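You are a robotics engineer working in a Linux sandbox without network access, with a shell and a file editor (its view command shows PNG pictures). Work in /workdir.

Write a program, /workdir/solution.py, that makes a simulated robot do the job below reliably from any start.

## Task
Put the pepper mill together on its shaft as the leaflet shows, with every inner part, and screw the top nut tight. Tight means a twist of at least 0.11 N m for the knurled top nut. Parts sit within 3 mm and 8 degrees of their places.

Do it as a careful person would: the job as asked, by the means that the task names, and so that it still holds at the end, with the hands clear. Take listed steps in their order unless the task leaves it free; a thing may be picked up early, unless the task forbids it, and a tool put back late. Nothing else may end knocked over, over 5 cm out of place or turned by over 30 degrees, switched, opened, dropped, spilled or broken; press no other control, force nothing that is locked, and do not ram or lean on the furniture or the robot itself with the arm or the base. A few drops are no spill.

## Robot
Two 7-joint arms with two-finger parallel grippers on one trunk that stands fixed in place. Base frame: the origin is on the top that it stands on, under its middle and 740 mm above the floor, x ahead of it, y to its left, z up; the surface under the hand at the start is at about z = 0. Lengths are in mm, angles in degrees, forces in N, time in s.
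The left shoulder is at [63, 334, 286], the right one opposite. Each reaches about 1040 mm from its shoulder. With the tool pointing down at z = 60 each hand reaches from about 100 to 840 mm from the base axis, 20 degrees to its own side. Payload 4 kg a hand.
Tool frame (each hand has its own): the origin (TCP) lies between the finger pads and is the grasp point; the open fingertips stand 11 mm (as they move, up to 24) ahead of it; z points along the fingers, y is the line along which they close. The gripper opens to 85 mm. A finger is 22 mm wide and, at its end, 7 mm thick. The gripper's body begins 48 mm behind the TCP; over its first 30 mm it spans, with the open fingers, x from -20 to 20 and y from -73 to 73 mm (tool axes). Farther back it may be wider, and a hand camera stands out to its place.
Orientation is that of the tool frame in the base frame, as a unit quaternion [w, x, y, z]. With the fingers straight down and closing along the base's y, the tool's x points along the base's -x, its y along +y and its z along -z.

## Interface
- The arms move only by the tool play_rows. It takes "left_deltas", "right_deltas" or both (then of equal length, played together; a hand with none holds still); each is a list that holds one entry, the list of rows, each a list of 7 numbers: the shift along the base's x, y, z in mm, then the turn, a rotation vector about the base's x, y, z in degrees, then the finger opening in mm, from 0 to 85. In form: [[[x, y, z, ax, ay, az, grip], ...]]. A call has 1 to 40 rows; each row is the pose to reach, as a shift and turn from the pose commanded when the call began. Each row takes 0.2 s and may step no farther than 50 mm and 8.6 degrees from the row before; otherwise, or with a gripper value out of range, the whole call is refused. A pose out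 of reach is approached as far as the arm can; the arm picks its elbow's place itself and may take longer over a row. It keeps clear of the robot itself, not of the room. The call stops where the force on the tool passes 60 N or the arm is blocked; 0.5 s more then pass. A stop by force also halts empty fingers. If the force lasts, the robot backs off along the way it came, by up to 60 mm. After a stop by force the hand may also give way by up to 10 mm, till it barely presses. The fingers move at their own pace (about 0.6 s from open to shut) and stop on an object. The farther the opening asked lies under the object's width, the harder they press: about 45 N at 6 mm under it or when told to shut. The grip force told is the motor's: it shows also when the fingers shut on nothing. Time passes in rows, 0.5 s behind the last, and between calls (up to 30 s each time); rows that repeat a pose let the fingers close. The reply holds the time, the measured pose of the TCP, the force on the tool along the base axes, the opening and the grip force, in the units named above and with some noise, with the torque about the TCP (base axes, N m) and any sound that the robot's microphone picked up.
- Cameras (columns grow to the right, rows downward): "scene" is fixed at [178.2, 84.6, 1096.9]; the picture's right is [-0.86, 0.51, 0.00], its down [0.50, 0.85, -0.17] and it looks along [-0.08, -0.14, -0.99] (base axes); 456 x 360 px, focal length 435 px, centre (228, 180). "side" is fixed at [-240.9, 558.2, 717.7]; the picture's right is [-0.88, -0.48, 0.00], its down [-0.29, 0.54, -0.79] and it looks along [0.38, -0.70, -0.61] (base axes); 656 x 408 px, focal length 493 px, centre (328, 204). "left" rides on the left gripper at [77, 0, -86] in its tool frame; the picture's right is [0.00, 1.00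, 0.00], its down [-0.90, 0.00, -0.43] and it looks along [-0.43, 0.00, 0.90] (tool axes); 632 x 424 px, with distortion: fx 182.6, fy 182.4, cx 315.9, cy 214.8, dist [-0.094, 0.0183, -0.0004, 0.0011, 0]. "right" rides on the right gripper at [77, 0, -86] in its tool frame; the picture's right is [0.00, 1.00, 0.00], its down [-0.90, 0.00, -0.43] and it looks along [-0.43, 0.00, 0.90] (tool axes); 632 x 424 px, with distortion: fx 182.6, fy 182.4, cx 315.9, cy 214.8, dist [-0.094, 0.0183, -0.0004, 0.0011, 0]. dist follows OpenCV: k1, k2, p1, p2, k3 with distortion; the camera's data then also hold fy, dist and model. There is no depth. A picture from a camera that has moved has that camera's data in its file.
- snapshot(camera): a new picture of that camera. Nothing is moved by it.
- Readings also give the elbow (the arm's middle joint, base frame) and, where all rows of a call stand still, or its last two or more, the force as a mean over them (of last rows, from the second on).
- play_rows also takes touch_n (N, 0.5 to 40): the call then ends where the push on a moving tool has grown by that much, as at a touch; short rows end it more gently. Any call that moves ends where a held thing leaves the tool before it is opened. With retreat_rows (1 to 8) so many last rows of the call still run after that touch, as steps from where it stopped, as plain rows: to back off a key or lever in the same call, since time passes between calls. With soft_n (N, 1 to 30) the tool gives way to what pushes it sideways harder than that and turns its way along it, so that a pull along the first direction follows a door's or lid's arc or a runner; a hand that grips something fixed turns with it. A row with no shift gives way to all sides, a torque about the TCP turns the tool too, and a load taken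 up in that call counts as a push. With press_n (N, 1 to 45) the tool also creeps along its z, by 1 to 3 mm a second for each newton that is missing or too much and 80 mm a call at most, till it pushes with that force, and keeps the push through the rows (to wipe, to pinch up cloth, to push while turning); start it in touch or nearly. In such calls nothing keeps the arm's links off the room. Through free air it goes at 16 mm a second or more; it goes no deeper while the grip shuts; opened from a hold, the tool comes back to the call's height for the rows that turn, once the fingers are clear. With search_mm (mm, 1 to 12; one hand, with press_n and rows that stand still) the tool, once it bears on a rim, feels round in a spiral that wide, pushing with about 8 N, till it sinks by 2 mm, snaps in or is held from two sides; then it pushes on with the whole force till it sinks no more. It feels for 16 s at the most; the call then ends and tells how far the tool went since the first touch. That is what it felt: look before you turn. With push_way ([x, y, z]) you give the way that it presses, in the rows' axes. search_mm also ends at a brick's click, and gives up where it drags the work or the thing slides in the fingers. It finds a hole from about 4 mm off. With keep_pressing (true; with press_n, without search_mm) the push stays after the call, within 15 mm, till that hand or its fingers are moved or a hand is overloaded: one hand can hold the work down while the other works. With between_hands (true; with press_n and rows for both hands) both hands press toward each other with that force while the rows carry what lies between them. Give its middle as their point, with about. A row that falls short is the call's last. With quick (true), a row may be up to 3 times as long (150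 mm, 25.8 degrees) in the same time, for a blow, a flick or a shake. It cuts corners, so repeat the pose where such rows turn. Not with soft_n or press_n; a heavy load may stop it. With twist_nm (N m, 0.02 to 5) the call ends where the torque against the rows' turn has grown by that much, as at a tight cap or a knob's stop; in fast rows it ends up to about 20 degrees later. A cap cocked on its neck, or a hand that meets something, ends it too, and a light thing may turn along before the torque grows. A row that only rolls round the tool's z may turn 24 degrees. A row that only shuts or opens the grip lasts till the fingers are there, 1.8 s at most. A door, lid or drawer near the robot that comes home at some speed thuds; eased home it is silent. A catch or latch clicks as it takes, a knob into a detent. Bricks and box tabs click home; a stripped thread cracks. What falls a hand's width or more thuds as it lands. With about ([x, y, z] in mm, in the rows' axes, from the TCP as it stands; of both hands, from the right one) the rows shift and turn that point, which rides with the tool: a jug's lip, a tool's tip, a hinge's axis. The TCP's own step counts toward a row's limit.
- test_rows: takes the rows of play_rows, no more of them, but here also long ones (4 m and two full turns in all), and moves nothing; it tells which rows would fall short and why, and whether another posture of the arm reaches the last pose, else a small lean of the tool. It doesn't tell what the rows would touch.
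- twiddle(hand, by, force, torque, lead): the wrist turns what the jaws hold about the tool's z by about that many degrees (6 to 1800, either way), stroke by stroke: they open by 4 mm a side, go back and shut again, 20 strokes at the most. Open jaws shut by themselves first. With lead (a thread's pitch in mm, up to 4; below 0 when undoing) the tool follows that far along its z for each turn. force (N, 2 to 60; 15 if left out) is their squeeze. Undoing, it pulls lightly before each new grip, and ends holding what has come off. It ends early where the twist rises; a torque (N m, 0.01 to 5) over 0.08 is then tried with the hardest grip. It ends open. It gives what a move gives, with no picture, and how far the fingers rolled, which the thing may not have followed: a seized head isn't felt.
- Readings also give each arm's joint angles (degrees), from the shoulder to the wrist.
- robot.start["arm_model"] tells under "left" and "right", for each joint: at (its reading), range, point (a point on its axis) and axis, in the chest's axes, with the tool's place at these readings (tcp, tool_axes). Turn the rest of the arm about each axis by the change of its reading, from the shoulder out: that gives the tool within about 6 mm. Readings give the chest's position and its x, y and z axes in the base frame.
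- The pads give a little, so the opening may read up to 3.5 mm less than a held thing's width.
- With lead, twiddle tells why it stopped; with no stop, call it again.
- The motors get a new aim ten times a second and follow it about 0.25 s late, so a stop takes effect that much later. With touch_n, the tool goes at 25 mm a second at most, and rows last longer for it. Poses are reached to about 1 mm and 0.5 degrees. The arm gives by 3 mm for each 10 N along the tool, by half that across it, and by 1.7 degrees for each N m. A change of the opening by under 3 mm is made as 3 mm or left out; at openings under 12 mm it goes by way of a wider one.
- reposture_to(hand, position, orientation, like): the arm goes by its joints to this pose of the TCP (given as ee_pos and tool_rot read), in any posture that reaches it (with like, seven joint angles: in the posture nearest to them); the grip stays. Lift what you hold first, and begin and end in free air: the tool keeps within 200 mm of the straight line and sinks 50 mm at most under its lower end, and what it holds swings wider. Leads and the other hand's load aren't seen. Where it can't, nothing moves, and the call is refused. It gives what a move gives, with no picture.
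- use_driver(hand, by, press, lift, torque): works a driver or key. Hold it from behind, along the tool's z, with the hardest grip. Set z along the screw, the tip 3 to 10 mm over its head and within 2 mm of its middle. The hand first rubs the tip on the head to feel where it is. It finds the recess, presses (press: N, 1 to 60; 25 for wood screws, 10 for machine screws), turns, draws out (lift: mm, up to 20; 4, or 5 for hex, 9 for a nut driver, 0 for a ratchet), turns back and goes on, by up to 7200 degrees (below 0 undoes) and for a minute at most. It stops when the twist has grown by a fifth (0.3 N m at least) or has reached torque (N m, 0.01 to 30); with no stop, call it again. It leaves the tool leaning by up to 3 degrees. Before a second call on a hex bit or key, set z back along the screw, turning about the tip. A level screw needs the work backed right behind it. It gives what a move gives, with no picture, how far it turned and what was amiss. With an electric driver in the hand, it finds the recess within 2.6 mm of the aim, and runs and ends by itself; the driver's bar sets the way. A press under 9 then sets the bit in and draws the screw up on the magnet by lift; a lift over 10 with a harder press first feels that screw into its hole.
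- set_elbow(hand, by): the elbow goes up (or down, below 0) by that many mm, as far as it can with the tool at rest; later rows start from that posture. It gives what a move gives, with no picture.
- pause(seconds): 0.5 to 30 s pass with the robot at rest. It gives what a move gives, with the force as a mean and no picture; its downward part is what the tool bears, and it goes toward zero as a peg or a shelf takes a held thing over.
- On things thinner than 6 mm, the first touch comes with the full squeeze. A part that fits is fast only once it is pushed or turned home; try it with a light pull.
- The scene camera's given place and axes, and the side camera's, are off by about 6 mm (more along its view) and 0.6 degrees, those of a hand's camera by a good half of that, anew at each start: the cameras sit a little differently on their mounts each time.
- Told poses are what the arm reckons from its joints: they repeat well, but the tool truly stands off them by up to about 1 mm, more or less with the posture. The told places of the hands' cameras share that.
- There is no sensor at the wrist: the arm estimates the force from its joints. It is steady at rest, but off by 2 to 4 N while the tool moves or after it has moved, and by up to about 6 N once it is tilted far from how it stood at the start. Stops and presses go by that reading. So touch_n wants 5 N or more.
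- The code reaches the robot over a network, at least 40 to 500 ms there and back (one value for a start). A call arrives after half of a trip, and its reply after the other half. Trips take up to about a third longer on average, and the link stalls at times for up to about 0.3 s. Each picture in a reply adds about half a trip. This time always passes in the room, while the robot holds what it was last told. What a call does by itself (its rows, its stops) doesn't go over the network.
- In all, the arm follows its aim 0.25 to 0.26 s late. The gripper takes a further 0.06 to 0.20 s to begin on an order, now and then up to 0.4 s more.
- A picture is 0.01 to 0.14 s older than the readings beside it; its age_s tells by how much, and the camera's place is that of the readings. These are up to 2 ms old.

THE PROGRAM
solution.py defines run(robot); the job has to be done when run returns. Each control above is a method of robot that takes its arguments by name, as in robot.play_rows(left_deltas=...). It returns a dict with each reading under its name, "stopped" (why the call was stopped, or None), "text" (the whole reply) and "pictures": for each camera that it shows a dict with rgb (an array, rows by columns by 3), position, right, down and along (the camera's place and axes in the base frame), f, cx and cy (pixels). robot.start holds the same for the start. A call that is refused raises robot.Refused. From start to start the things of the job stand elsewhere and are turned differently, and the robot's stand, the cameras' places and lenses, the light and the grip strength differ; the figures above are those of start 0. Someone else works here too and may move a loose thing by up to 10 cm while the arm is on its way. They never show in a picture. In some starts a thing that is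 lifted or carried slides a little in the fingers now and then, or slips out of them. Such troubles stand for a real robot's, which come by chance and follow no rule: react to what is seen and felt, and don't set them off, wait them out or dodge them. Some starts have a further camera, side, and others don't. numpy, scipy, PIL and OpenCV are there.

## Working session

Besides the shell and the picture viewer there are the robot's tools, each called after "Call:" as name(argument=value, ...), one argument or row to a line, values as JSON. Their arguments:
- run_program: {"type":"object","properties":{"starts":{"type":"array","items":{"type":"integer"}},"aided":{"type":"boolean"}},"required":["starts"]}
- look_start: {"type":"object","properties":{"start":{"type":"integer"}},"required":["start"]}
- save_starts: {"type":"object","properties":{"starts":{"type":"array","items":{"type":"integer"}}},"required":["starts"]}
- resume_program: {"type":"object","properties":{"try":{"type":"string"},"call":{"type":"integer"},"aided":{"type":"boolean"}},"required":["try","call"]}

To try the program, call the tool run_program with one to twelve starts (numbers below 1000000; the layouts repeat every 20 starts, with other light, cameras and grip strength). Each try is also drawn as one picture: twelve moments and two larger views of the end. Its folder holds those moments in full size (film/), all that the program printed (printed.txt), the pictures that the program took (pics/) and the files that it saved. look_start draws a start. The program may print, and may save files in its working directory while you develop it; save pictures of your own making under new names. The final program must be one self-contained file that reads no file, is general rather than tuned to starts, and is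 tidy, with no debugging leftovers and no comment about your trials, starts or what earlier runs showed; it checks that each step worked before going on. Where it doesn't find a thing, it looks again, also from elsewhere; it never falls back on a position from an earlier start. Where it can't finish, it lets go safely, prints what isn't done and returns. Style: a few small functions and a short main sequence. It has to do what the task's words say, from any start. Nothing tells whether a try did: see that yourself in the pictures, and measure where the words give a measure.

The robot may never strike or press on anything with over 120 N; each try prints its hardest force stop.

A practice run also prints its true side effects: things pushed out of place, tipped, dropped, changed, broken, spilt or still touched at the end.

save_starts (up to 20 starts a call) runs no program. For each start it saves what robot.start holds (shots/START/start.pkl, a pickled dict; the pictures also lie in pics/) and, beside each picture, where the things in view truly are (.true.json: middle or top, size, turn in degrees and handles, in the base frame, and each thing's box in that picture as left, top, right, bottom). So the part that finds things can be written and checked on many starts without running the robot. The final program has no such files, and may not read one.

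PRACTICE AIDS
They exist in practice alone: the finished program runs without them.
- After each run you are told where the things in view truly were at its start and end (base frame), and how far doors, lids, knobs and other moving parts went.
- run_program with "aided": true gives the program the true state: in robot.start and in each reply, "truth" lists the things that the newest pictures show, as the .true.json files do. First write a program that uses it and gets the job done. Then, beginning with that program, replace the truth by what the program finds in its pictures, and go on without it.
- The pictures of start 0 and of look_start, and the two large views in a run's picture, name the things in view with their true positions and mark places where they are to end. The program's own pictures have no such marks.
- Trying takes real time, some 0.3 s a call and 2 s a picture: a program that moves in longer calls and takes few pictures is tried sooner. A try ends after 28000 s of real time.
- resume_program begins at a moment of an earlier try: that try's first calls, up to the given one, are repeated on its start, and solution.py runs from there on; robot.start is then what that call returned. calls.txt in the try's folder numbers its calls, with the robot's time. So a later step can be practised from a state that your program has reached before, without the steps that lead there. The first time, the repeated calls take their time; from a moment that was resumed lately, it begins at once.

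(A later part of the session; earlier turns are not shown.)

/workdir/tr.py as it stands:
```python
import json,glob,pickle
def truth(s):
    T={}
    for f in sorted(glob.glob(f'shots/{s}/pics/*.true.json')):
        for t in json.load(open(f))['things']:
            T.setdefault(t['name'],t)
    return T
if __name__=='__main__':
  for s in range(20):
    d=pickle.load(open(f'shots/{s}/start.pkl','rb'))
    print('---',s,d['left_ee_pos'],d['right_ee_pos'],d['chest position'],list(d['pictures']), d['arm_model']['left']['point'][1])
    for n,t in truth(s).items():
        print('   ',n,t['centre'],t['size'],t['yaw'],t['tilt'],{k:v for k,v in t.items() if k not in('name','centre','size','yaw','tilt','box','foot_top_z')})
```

```bash
cd /workdir; mkdir -p v; cat > mont.py <<'E'
import pickle,numpy as np,cv2,sys
def load(s): return pickle.load(open(f'shots/{s}/start.pkl','rb'))
for cam,per,cols in(('scene',10,4),('side',6,2)):
    for k in range(0,20,per):
        ims=[]
        for s in range(k,min(k+per,20)):
            im=load(s)['pictures'][cam]['rgb'][:,:,::-1].copy()
            cv2.putText(im,str(s),(5,25),0,0.8,(0,0,255),2)
            ims.append(im)
        while len(ims)%cols: ims.append(ims[0]*0)
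        cv2.imwrite(f'v/{cam}_{k}.png',np.vstack([np.hstack(ims[i:i+cols]) for i in range(0,len(ims),cols)]))
for s in range(20):
    d=load(s)
    for c in ('scene','side'):
        p=d['pictures'][c]; print(s,c,p['position'],p['along'],p['f'],p['rgb'].shape)
    p=d['pictures']['left']; print('   ',p['f'],p['cx'],p['cy'],p['dist'],p['rgb'].shape)
E
python3 mont.py
```

```text
0 scene [ 178.2   84.6 1096.9] [-0.0847 -0.1425 -0.9862] 435.0 (360, 456, 3)
0 side [-240.9  558.2  717.7] [ 0.3792 -0.6953 -0.6105] 493.2 (408, 656, 3)
    182.6 315.9 214.8 [-0.094   0.0183 -0.0004  0.0011  0.    ] (424, 632, 3)
1 scene [ -31.7   -3.9 1038. ] [ 0.2095 -0.0596 -0.976 ] 494.5 (360, 456, 3)
1 side [ 331.3 -824.8  690.3] [-0.2356  0.7686 -0.5947] 560.5 (408, 656, 3)
    182.6 315.9 214.8 [-0.094   0.0183 -0.0004  0.0011  0.    ] (424, 632, 3)
2 scene [ -70.5   46.6 1002.5] [ 0.2821 -0.0087 -0.9593] 349.1 (360, 456, 3)
2 side [ 333.4 -610.9  703. ] [-0.1475  0.7114 -0.6871] 403.5 (408, 656, 3)
    182.6 315.9 214.8 [-0.094   0.0183 -0.0004  0.0011  0.    ] (424, 632, 3)
3 scene [-124.9  -16.6 1202.7] [ 0.2007  0.0142 -0.9796] 468.1 (360, 456, 3)
3 side [ 541.   384.9 1017.5] [-0.3726 -0.3059 -0.8761] 560.5 (408, 656, 3)
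    182.6 315.9 214.8 [-0.094   0.0183 -0.0004  0.0011  0.    ] (424, 632, 3)
4 scene [ -94.1 -226.  1166. ] [ 0.2851  0.1532 -0.9462] 464.3 (360, 456, 3)
4 side [346.5 738.9 741.6] [-0.2472 -0.6884 -0.6819] 450.4 (408, 656, 3)
    182.6 315.9 214.8 [-0.094   0.0183 -0.0004  0.0011  0.    ] (424, 632, 3)
5 scene [-259.9  188.5 1078.4] [ 0.3524 -0.0749 -0.9328] 411.6 (360, 456, 3)
5 side [-386.9 -457.5  812.9] [ 0.5048  0.6025 -0.6182] 544.6 (408, 656, 3)
    182.6 315.9 214.8 [-0.094   0.0183 -0.0004  0.0011  0.    ] (424, 632, 3)
6 scene [ -77.5 -101.9  990.7] [ 0.3225  0.2032 -0.9245] 363.2 (360, 456, 3)
6 side [470.1 596.3 825.9] [-0.3953 -0.5294 -0.7507] 533.5 (408, 656, 3)
    182.6 315.9 214.8 [-0.094   0.0183 -0.0004  0.0011  0.    ] (424, 632, 3)
7 scene [-117.6  131.6  997. ] [ 0.3496 -0.1559 -0.9238] 368.5 (360, 456, 3)
7 side [334.6 645.4 630.7] [-0.136  -0.7867 -0.6022] 464.8 (408, 656, 3)
    182.6 315.9 214.8 [-0.094   0.0183 -0.0004  0.0011  0.    ] (424, 632, 3)
8 scene [ -57.1  -40.8 1155.3] [ 0.2347 -0.0386 -0.9713] 494.5 (360, 456, 3)
8 side [ 550.9 -620.9  949.3] [-0.3178  0.5643 -0.7619] 560.5 (408, 656, 3)
    182.6 315.9 214.8 [-0.094   0.0183 -0.0004  0.0011  0.    ] (424, 632, 3)
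9 scene [ -63.9   18.7 1098.5] [ 0.2784  0.0455 -0.9594] 494.5 (360, 456, 3)
9 side [-381.  -492.4  701.5] [ 0.4909  0.6139 -0.6181] 560.5 (408, 656, 3)
    182.6 315.9 214.8 [-0.094   0.0183 -0.0004  0.0011  0.    ] (424, 632, 3)
10 scene [-214.3 -229.9 1302.3] [ 0.3282  0.1775 -0.9278] 494.5 (360, 456, 3)
10 side [ 417.6 -687.6  629.3] [-0.2161  0.7971 -0.5639] 466.2 (408, 656, 3)
    182.6 315.9 214.8 [-0.094   0.0183 -0.0004  0.0011  0.    ] (424, 632, 3)
11 scene [ 192.  -128.4 1114.3] [-0.0198  0.083  -0.9964] 344.0 (360, 456, 3)
11 side [-131.6  363.3  916.5] [ 0.3279 -0.4708 -0.819 ] 371.2 (408, 656, 3)
    182.6 315.9 214.8 [-0.094   0.0183 -0.0004  0.0011  0.    ] (424, 632, 3)
12 scene [-21.1 251.3 983.7] [ 0.2339 -0.3364 -0.9122] 356.1 (360, 456, 3)
12 side [512.  503.5 786.1] [-0.4164 -0.5191 -0.7464] 494.8 (408, 656, 3)
    182.6 315.9 214.8 [-0.094   0.0183 -0.0004  0.0011  0.    ] (424, 632, 3)
13 scene [ -46.3   23.6 1043. ] [ 0.2697 -0.0299 -0.9625] 393.7 (360, 456, 3)
13 side [-326.5 -502.8 1179.1] [ 0.4232  0.3908 -0.8174] 560.5 (408, 656, 3)
    182.6 315.9 214.8 [-0.094   0.0183 -0.0004  0.0011  0.    ] (424, 632, 3)
14 scene [ -97.2  -86.2 1163.1] [ 0.1922  0.0601 -0.9795] 494.5 (360, 456, 3)
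14 side [-507.2  725.7 1010.8] [ 0.5246 -0.5762 -0.6267] 560.5 (408, 656, 3)
    182.6 315.9 214.8 [-0.094   0.0183 -0.0004  0.0011  0.    ] (424, 632, 3)
15 scene [ 1.0000e-01 -2.5130e+02  1.0015e+03] [ 0.17    0.3023 -0.9379] 415.6 (360, 456, 3)
15 side [ 451.2 -638.1  708.4] [-0.3115  0.6786 -0.6652] 477.1 (408, 656, 3)
    182.6 315.9 214.8 [-0.094   0.0183 -0.0004  0.0011  0.    ] (424, 632, 3)
16 scene [ 315.7   63.3 1079.3] [-0.2049  0.0353 -0.9782] 435.8 (360, 456, 3)
16 side [-319.7 -676.5 1014.5] [ 0.3518  0.6572 -0.6666] 560.5 (408, 656, 3)
    182.6 315.9 214.8 [-0.094   0.0183 -0.0004  0.0011  0.    ] (424, 632, 3)
17 scene [-70.8 108.1 994.1] [ 0.2709 -0.2899 -0.9179] 328.5 (360, 456, 3)
17 side [-665.6  680.6 1319.8] [ 0.5013 -0.4902 -0.713 ] 560.5 (408, 656, 3)
    182.6 315.9 214.8 [-0.094   0.0183 -0.0004  0.0011  0.    ] (424, 632, 3)
18 scene [-120.7   94.  1034.6] [ 0.3936 -0.0561 -0.9176] 439.4 (360, 456, 3)
18 side [421.7 651.3 827.2] [-0.1779 -0.5724 -0.8005] 560.5 (408, 656, 3)
    182.6 315.9 214.8 [-0.094   0.0183 -0.0004  0.0011  0.    ] (424, 632, 3)
19 scene [ 260.4 -157.6 1126.9] [-0.1097  0.0885 -0.99  ] 471.7 (360, 456, 3)
19 side [-148.   347.8  874.5] [ 0.3786 -0.5381 -0.7531] 404.0 (408, 656, 3)
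    182.6 315.9 214.8 [-0.094   0.0183 -0.0004  0.0011  0.    ] (424, 632, 3)
```

View /workdir/v/scene_0.png

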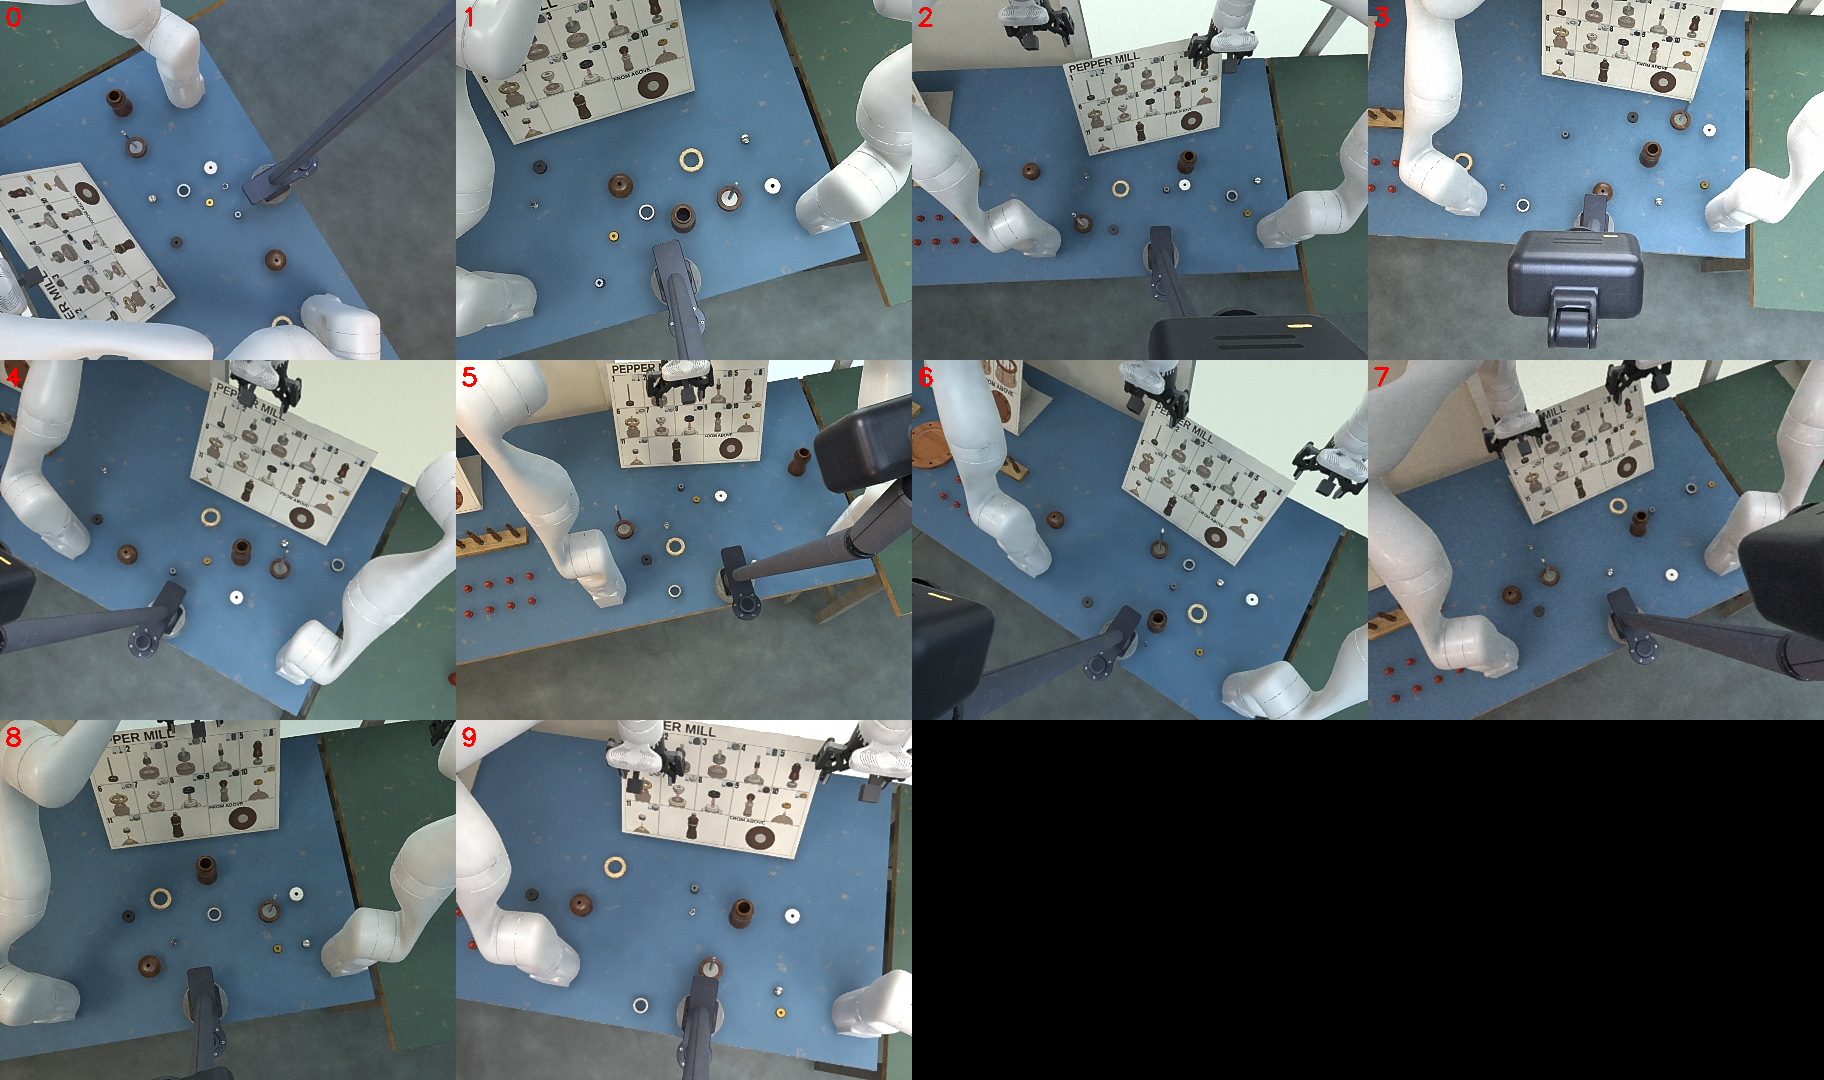

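View /workdir/v/side_0.png

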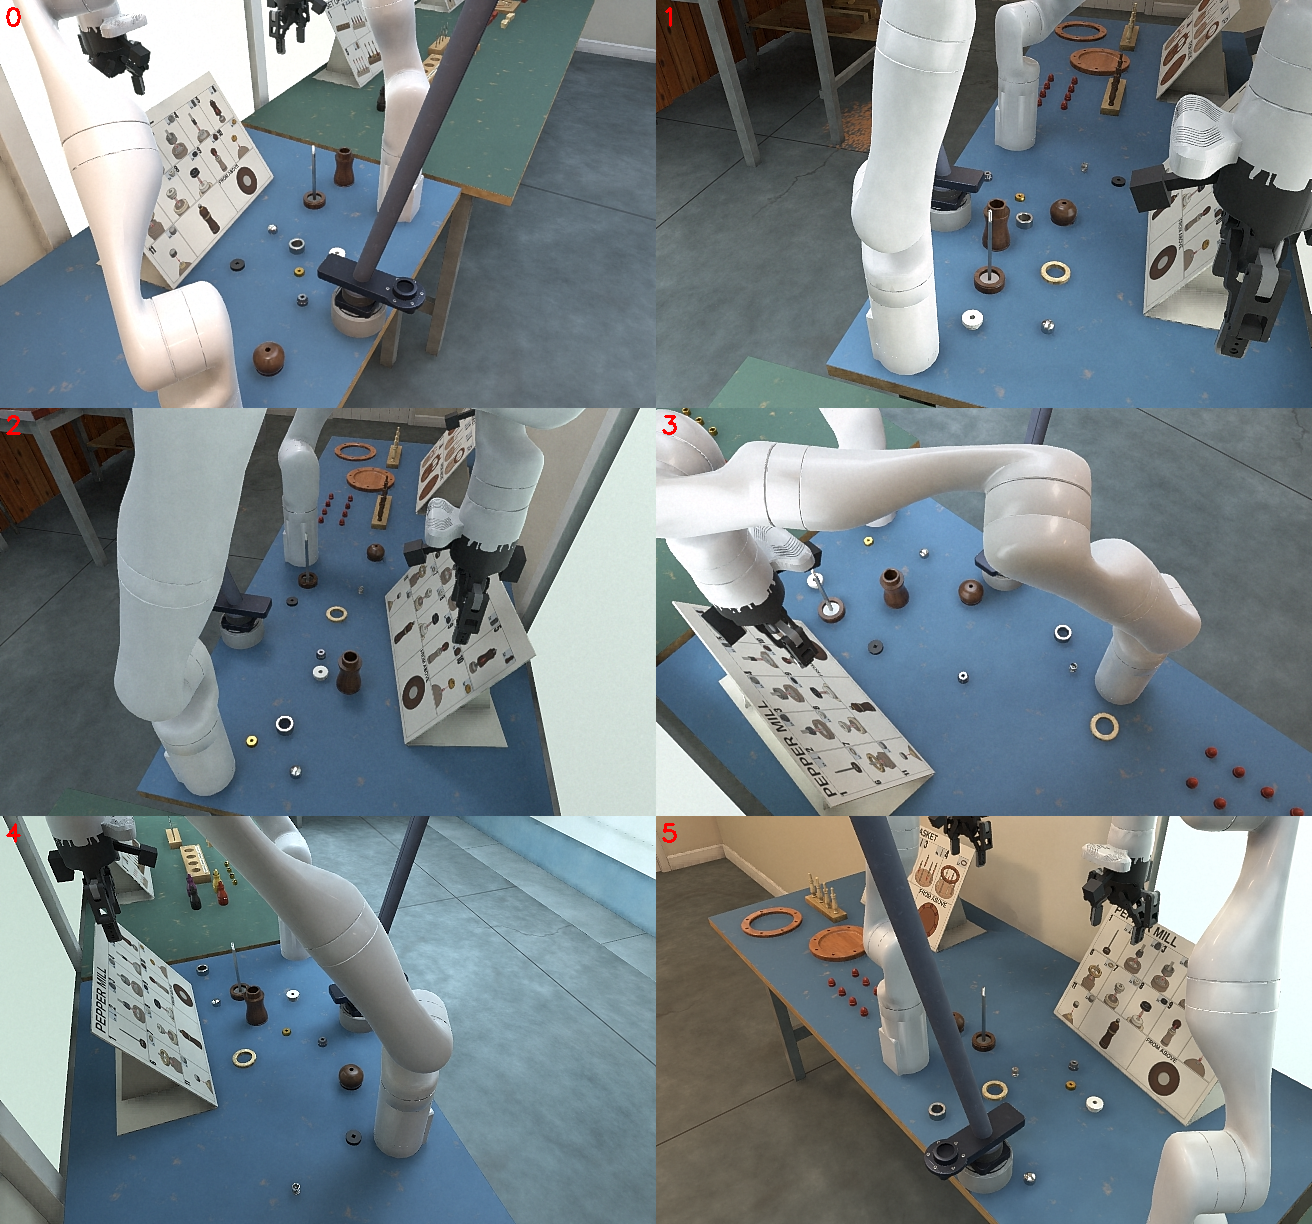

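View /workdir/v/scene_10.png

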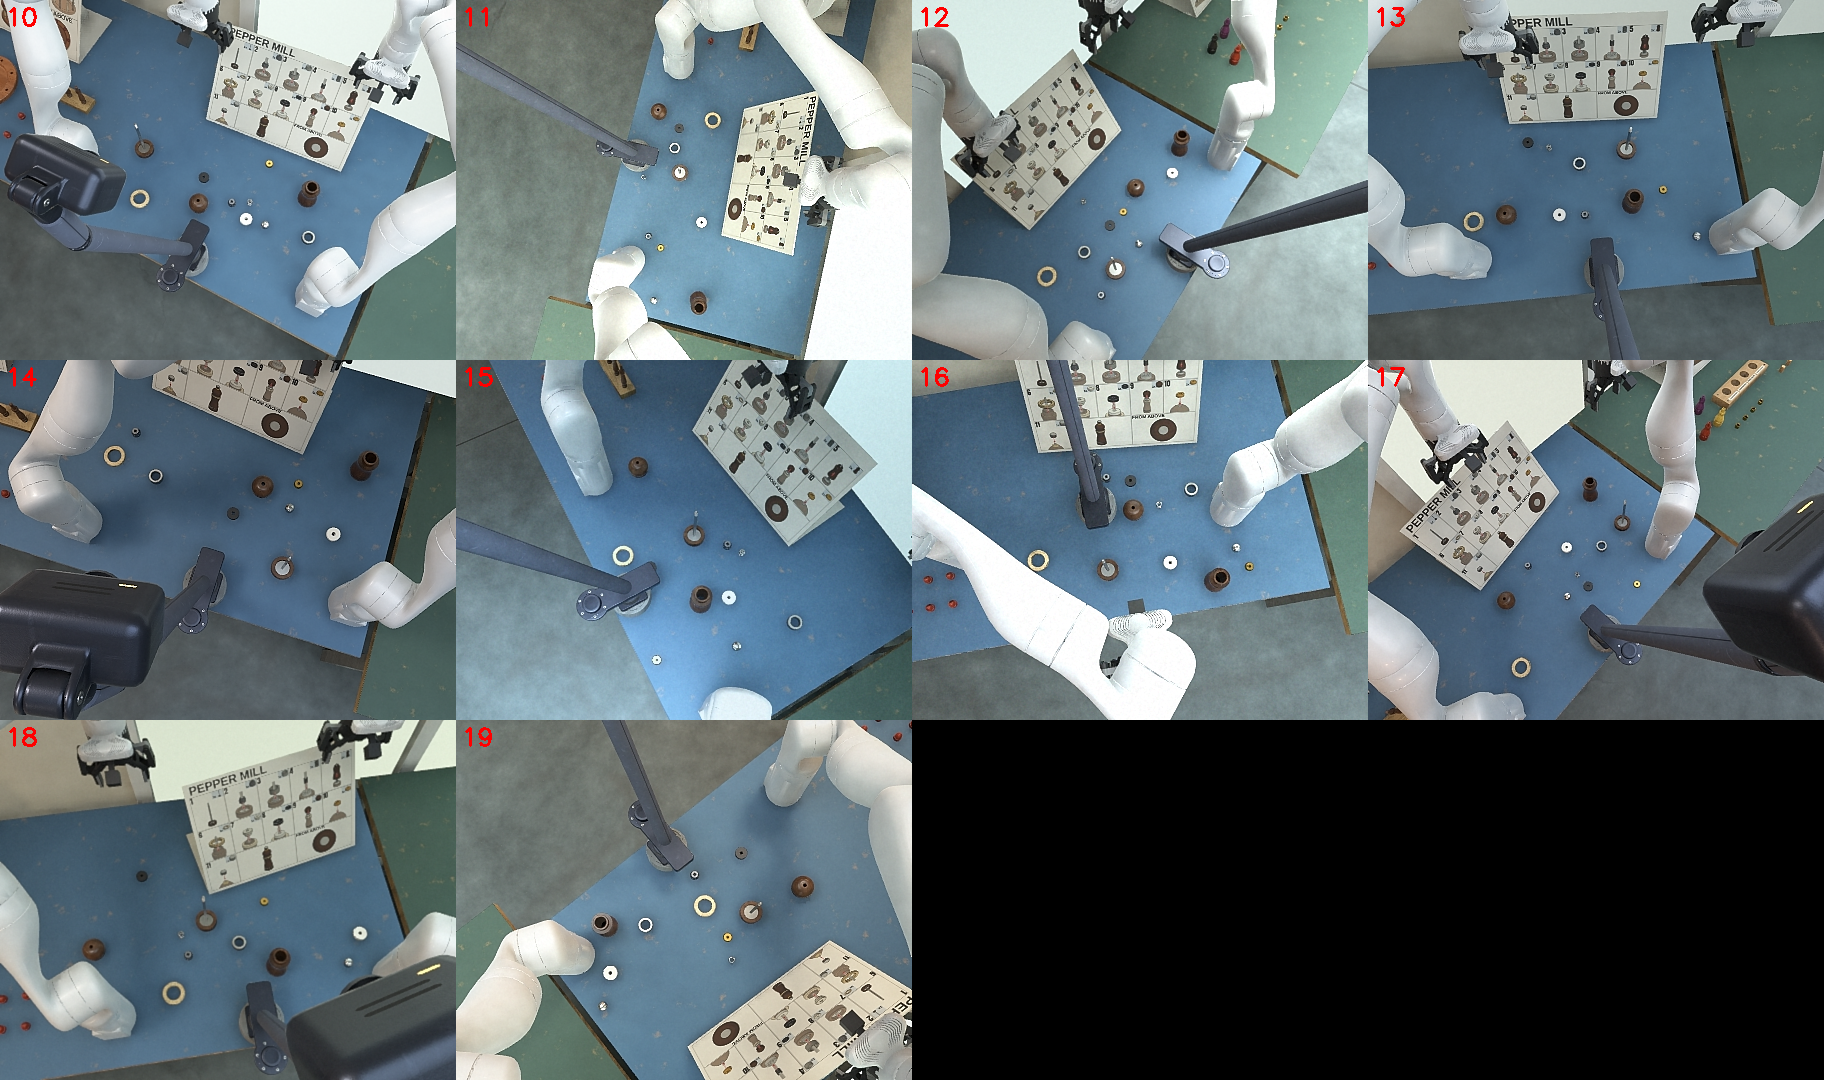

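View /workdir/v/side_12.png

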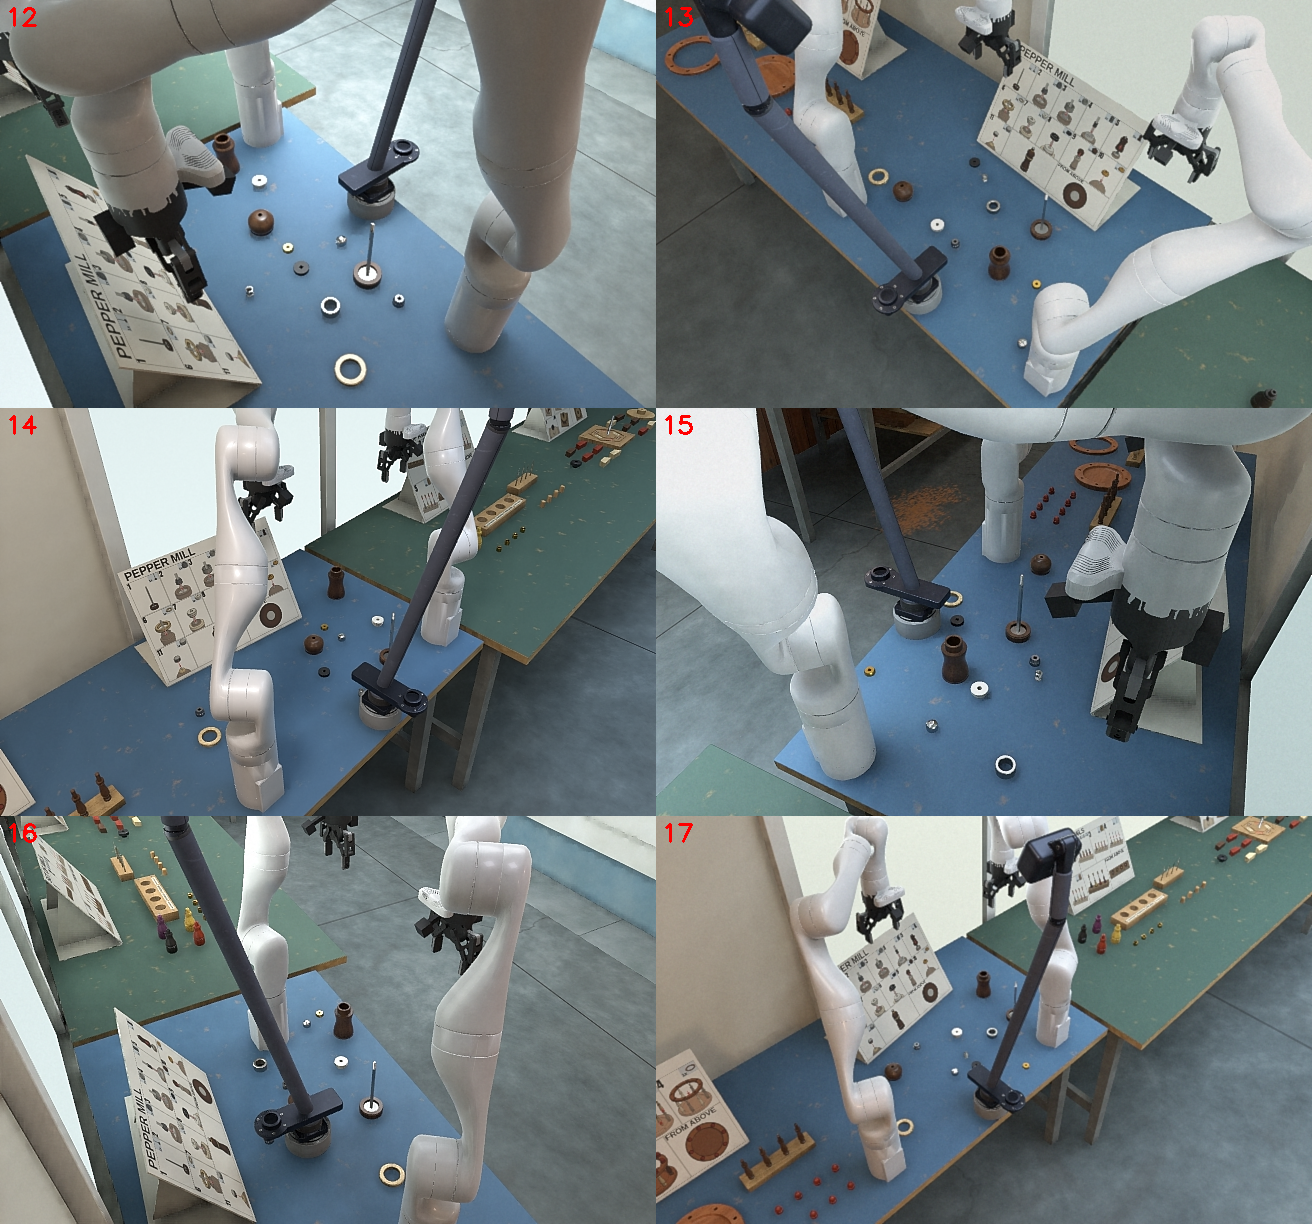

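```bash
cd /workdir; cat > lib0.py <<'E'
import numpy as np, cv2, pickle
from scipy.spatial.transform import Rotation as Rot
DOWN = Rot.from_quat([0,1,0,0])
def rot_of(q): return Rot.from_quat([q[1],q[2],q[3],q[0]])
def quat_of(r):
    x,y,z,w=r.as_quat(); return [float(w),float(x),float(y),float(z)]
def down(yaw=0,pitch=0): return Rot.from_euler('z',yaw,degrees=True)*Rot.from_euler('y',-pitch,degrees=True)*DOWN
class Hand:
    def __init__(s,robot,name):
        s.r=robot; s.n=name; s.last=robot.start; s.grip=min(85,robot.start[name+'_grip_width'])
    @property
    def p(s): return np.array(s.last[s.n+'_ee_pos'],float)
    @property
    def R(s): return rot_of(s.last[s.n+'_tool_rot'])
    @property
    def F(s): return np.array(s.last[s.n+'_wrist_force'],float)
    @property
    def w(s): return s.last[s.n+'_grip_width']
    def rows(s,rows,**k):
        s.last=s.r.play_rows(**{s.n+'_deltas':[[[float(v) for v in r] for r in rows]]},**k)
        s.grip=rows[-1][6]
        if s.last['stopped']: print('   stopped:',s.last['stopped'])
        return s.last
    def move(s,p=None,R=None,grip=None,step=40,hold=0,**k):
        d=np.zeros(3) if p is None else np.array(p,float)-s.p
        rv=np.zeros(3) if R is None else (R*s.R.inv()).as_rotvec(degrees=True)
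        g=s.grip if grip is None else grip
        n=max(1,int(np.ceil(max(np.linalg.norm(d)/step,np.linalg.norm(rv)/8))))
        rows=[[*(d*i/n),*(rv*i/n),g] for i in list(range(1,n+1))+[n]*hold]
        return s.rows(rows,**k)
    def snap(s,cam=None):
        return s.r.snapshot(camera=cam or s.n)
def save(name,pic):
    cv2.imwrite(name+'.png',pic['rgb'][:,:,::-1]); pickle.dump(pic,open(name+'.pkl','wb'))
E
cat lib0.py > solution.py; cat >> solution.py <<'E'
def run(robot):
    T={t['name']:t for t in robot.start['truth']} if isinstance(robot.start['truth'],list) else robot.start['truth']
    print(type(robot.start['truth']), list(T))
    print([m for m in dir(robot) if not m.startswith('_')])
    L=Hand(robot,'left'); Rr=Hand(robot,'right')
    r=Rr.move([300,-400,380]); print(r['text']); print(list(r), list(r['pictures']))
    lf=T['leaflet']; c=np.array(lf['centre']); yaw=lf['yaw']+90
    Z=Rot.from_euler('z',yaw,degrees=True)
    L.move([300,150,400])
    R=down(yaw,35)
    nrm=np.array([-0.866,0,0.5]); up=np.array([0.5,0,0.866])
    k=0
    for v in (240,150,75):
      for u in ((150,50,-50,-150) if v!=150 else (-150,-50,50,150)):
        pt=c*[1,1,0]+Z.apply(np.array([-96,u,0])+up*v)
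        cam=pt+Z.apply(nrm*165+up*(-10))
        L.move(cam-R.apply([77,0,-86]),R)
        r=L.snap(); save(f'leaf{k}',r['pictures']['left']); k+=1
        print(L.p)
    print(r['text'])
E
```

```text
(no output)
```

Call:
run_program(
  starts=[1],
  aided=true,
)

```text
start 1: the program ran to its end; ended at 28 s after 26 calls; force stops 0; side effects: none; picture: runs/002_start1/film.png
truly, at the start (base frame, mm): pepper mill foot middle [136.0, -156.0, 80.0], turned -70.0 degrees; grinding cone middle [40.0, 152.0, 8.0], turned -141.0 degrees; grinding ring middle [155.0, 21.0, 9.0], turned 18.0 degrees; mill spring middle [238.0, 249.0, 9.0], turned 76.0 degrees; mill body middle [118.0, -48.0, 46.0], turned -168.0 degrees; maple collar middle [241.0, -102.0, 5.0], turned -126.0 degrees; guide bush middle [136.0, -253.0, 9.0], turned 28.0 degrees; drive disc middle [317.0, 220.0, 5.0], turned 111.0 degrees; mill head middle [225.0, 60.0, 20.0], turned -101.0 degrees; brass collet middle [126.0, 102.0, 4.0], turned 82.0 degrees; knurled top nut middle [254.0, -229.0, 9.0], turned 105.0 degrees; leaflet middle [485.0, 58.0, 133.0], turned -88.0 degrees; blackwood handle middle [300.0, -690.0, 40.0], turned 90.0 degrees
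truly, at the end (base frame, mm): pepper mill foot middle [136.0, -156.0, 80.0], turned -70.0 degrees; grinding cone middle [40.0, 152.0, 8.0], turned -141.0 degrees; grinding ring middle [155.0, 21.0, 9.0], turned 18.0 degrees; mill spring middle [238.0, 249.0, 9.0], turned 76.0 degrees; mill body middle [118.0, -48.0, 46.0], turned -168.0 degrees; maple collar middle [241.0, -102.0, 5.0], turned -126.0 degrees; guide bush middle [136.0, -253.0, 9.0], turned 28.0 degrees; drive disc middle [317.0, 220.0, 5.0], turned 111.0 degrees; mill head middle [225.0, 60.0, 20.0], turned -101.0 degrees; brass collet middle [126.0, 102.0, 4.0], turned 82.0 degrees; knurled top nut middle [254.0, -229.0, 9.0], turned 105.0 degrees; leaflet middle [485.0, 58.0, 133.0], turned -88.0 degrees
<class 'list'> ['pepper mill foot', 'grinding cone', 'grinding ring', 'mill spring', 'mill body', 'maple collar', 'guide bush', 'drive disc', 'mill head', 'brass collet', 'knurled top nut', 'leaflet', 'blackwood handle']
['Refused', 'start']
t: 1.5
left_ee_pos: [540.0, -61.4, 333.3]
left_tool_rot: [0.0, 0.0, 1.0, 0.0]
left_wrist_force: [-0.3, 0.1, -0.2]
left_ft_torque: [-0.08, -0.01, 0.03]
left_grip_width: 85.1
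left_grip_force: 0.1
left_joint angles: [40.0, 48.4, 3.9, 27.3, -3.0, 104.4, 141.8]
left_elbow: [305.0, 132.0, 565.1]
right_ee_pos: [299.1, -399.7, 380.2]
right_tool_rot: [0.003, -0.001, 1.0, -0.002]
right_wrist_force: [-0.3, -0.3, 0.4]
right_ft_torque: [0.06, -0.2, -0.1]
right_grip_width: 85.1
right_grip_force: 0.1
right_joint angles: [30.4, -13.2, 35.5, 102.2, 7.8, 88.3, -175.8]
right_elbow: [-15.9, -381.9, 695.8]
right joints allow a turn about the tool's z of: [0.0, -360.0]
chest position: [-0.1, 0.0, 285.6]
chest axes: [[1.0, 0.0, 0.0], [0.0, 1.0, 0.0], [0.0, 0.0, 1.0]]
['stopped', 'text', 't', 'left_ee_pos', 'left_tool_rot', 'left_wrist_force', 'left_ft_torque', 'left_grip_width', 'left_grip_force', 'left_joint angles', 'left_elbow', 'right_ee_pos', 'right_tool_rot', 'right_wrist_force', 'right_ft_torque', 'right_grip_width', 'right_grip_force', 'right_joint angles', 'right_elbow', "right joints allow a turn about the tool's z of", 'chest position', 'chest axes', 'truth', 'pictures'] []
[468.6 207.4 254.7]
[471.3 108.7 255.1]
[475.3   6.6 255.9]
[478.9 -92.3 255. ]
[433.4 -93.9 178.3]
[430.4   6.6 176.9]
[426.7 105.6 177.5]
[423.6 206.  177.3]
[403.3 204.2 143.1]
[389.  104.8 112.4]
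[393.4   6.7 113.2]
[396.9 -96.  112. ]
taken
```

```bash
cd /workdir; ls runs/002_start1 runs/002_start1/*/ | head -70; cat runs/002_start1/calls.txt | head; python3 - <<'E'
import pickle,cv2,numpy as np,glob
def und(p,f=400,W=760,H=560,cy=300):
    K=np.array([[p['f'],0,p['cx']],[0,p['fy'],p['cy']],[0,0,1]])
    K2=np.array([[f,0,W/2],[0,f,cy],[0,0,1]])
    m=cv2.initUndistortRectifyMap(K,np.array(p['dist']),None,K2,(W,H),cv2.CV_32FC1)
    return cv2.remap(p['rgb'][:,:,::-1],*m,cv2.INTER_CUBIC)[::-1,::-1]
fs=glob.glob('runs/002_start1/**/leaf*.pkl',recursive=True); print(fs[:2])
d=fs[0].rsplit('/',1)[0]
ims=[und(pickle.load(open(f'{d}/leaf{k}.pkl','rb')),f=560,cy=380) for k in range(12)]
cv2.imwrite('v/l0.png',np.vstack([np.hstack(ims[0:2]),np.hstack(ims[2:4])]))
cv2.imwrite('v/l1.png',np.vstack([np.hstack([ims[7],ims[6]]),np.hstack([ims[5],ims[4]])]))
cv2.imwrite('v/l2.png',np.vstack([np.hstack(ims[8:10]),np.hstack(ims[10:12])]))
E
```

```text
runs/002_start1:
calls.txt
film
film.png
leaf0.pkl
leaf0.png
leaf1.pkl
leaf1.png
leaf10.pkl
leaf10.png
leaf11.pkl
leaf11.png
leaf2.pkl
leaf2.png
leaf3.pkl
leaf3.png
leaf4.pkl
leaf4.png
leaf5.pkl
leaf5.png
leaf6.pkl
leaf6.png
leaf7.pkl
leaf7.png
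leaf8.pkl
leaf8.png
leaf9.pkl
leaf9.png
pics
printed.txt
solution.py

runs/002_start1/film/:
00_0s.png
01_0s.png
02_7s.png
03_7s.png
04_12s.png
05_12s.png
06_18s.png
07_18s.png
08_24s.png
09_24s.png
10_28s.png
11_28s.png

runs/002_start1/pics/:
000_left.json
000_left.png
000_right.json
000_right.png
000_scene.json
000_scene.png
000_side.json
000_side.png
005_left.json
005_left.png
007_left.json
007_left.png
009_left.json
009_left.png
011_left.json
011_left.png
014_left.json
014_left.png
016_left.json
016_left.png
019_left.json
019_left.png
021_left.json
1 1.5 s play_rows
2 4.8 s play_rows
3 6.8 s play_rows
4 6.9 s snapshot
5 8.9 s play_rows
6 9.0 s snapshot
7 10.3 s play_rows
8 10.4 s snapshot
9 11.7 s play_rows
10 11.8 s snapshot
['runs/002_start1/leaf11.pkl', 'runs/002_start1/leaf6.pkl']
```

View /workdir/v/l0.png

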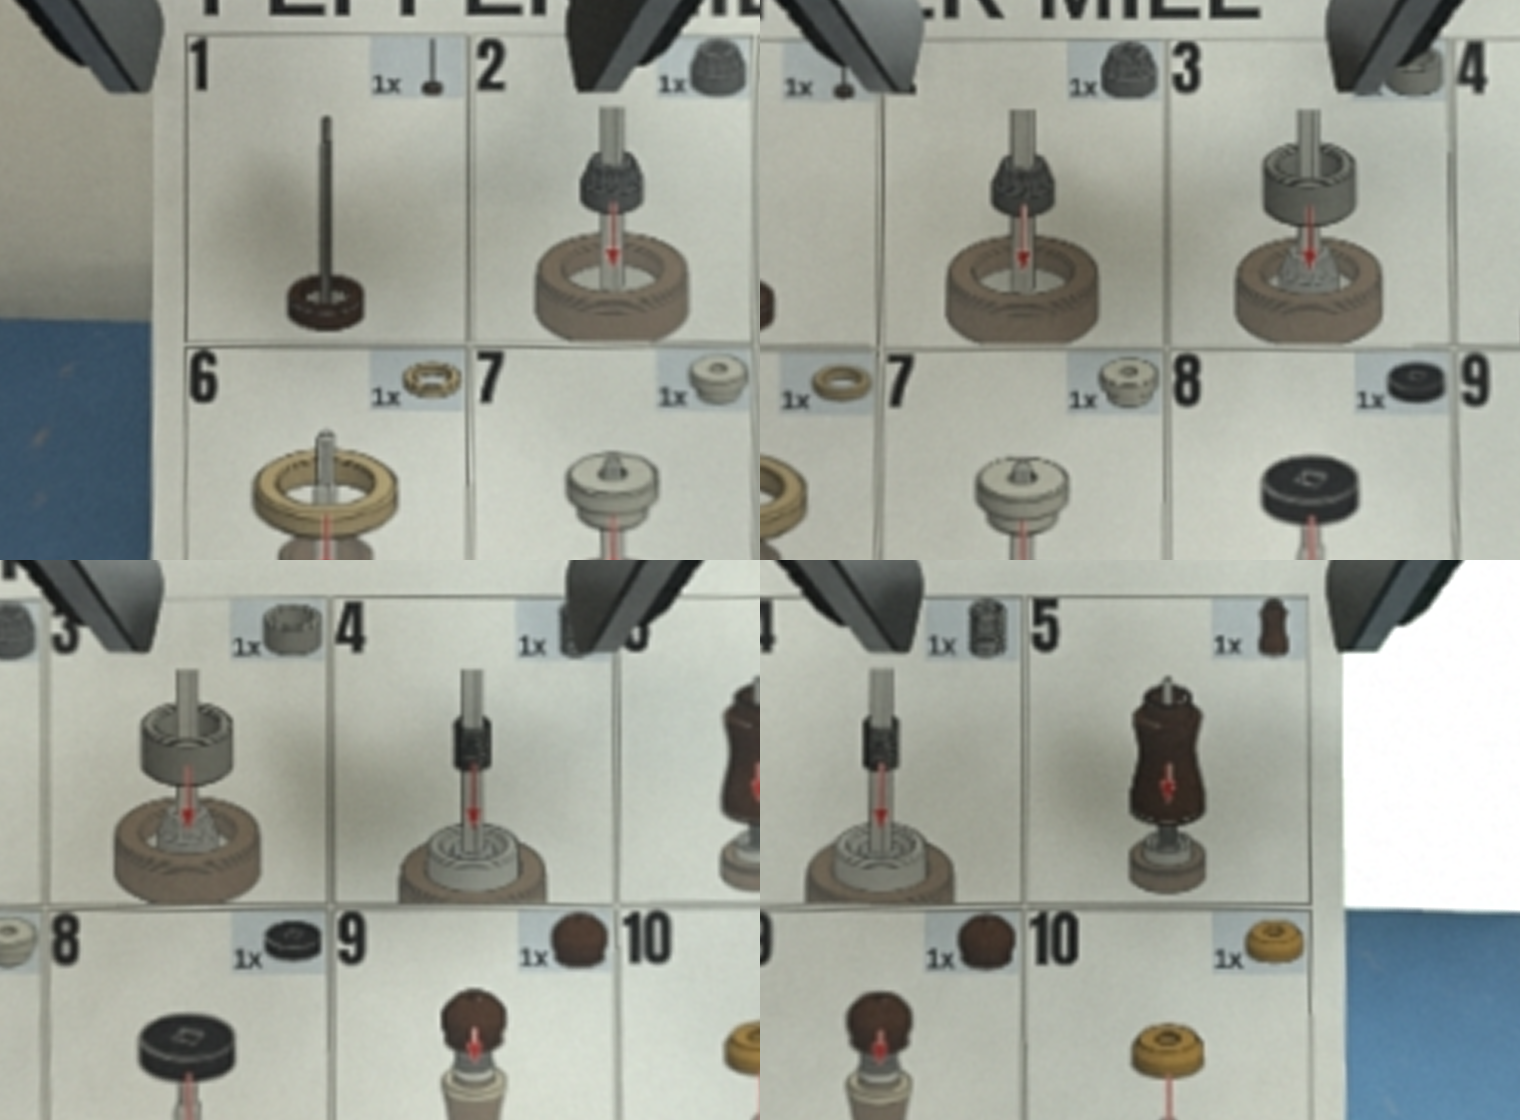

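View /workdir/v/l2.png

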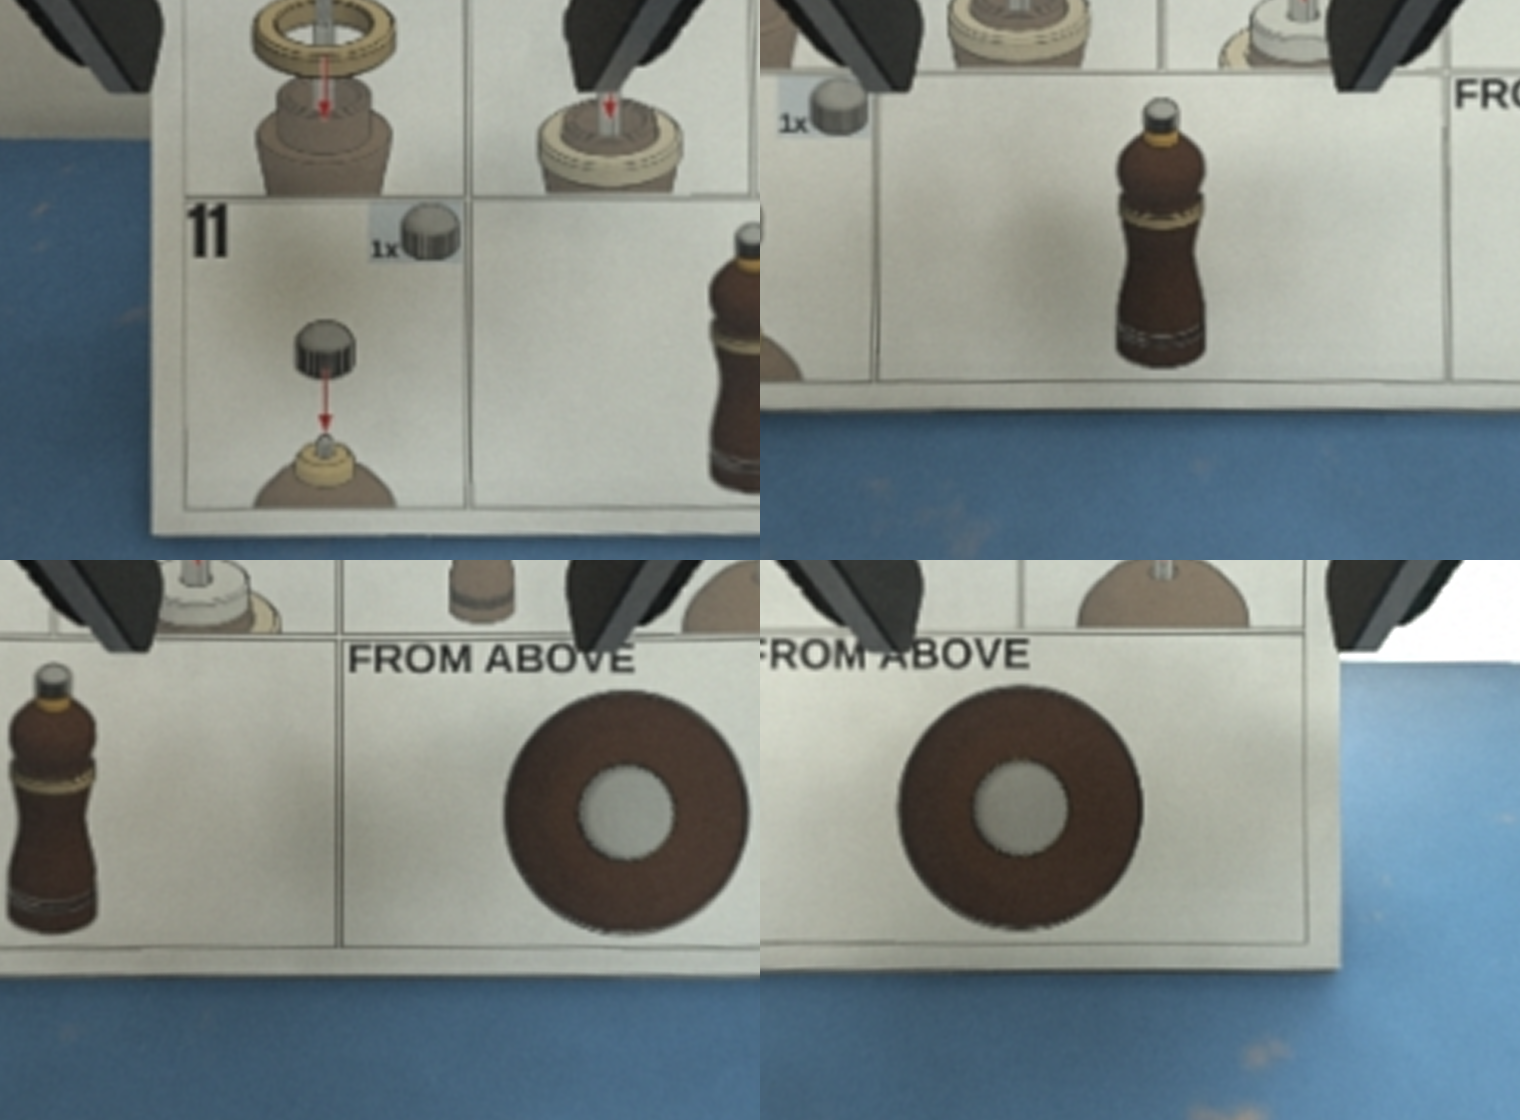

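```bash
cd /workdir; cat lib0.py > solution.py; cat >> solution.py <<'E'
def run(robot):
    T={t['name']:t for t in robot.start['truth']}
    L=Hand(robot,'left'); Rr=Hand(robot,'right')
    r=Rr.move([350,-500,380])
    L.move([300,150,400])
    for n in ['mill spring','drive disc','mill head','brass collet','grinding ring','grinding cone','mill body','maple collar','pepper mill foot','guide bush','knurled top nut']:
        H=L
        t=T[n]; c=np.array(t['centre']); top=t['foot_top_z'][1]
        if c[1]<-60:
            if L.p[1]<200: L.move([300,300,400])
            H=Rr
        H.move([H.p[0],H.p[1],260]); 
        H.move([c[0]+30,c[1],260])
        H.move([c[0]+30,c[1],top+30]); print(n,H.p,H.last[H.n+'_joint angles'])
        r=H.snap(); save(n.split()[-1]+'_a',r['pictures'][H.n])
        H.move([c[0]+77,c[1],max(top-30,25)+(10 if top>80 else 0)]) if n in('drive disc','grinding cone','grinding ring','pepper mill foot','knurled top nut','brass collet') else None
        r=H.snap(); save(n.split()[-1]+'_b',r['pictures'][H.n])
        H.move([H.p[0],H.p[1],260]); 
E
```

```text
(no output)
```

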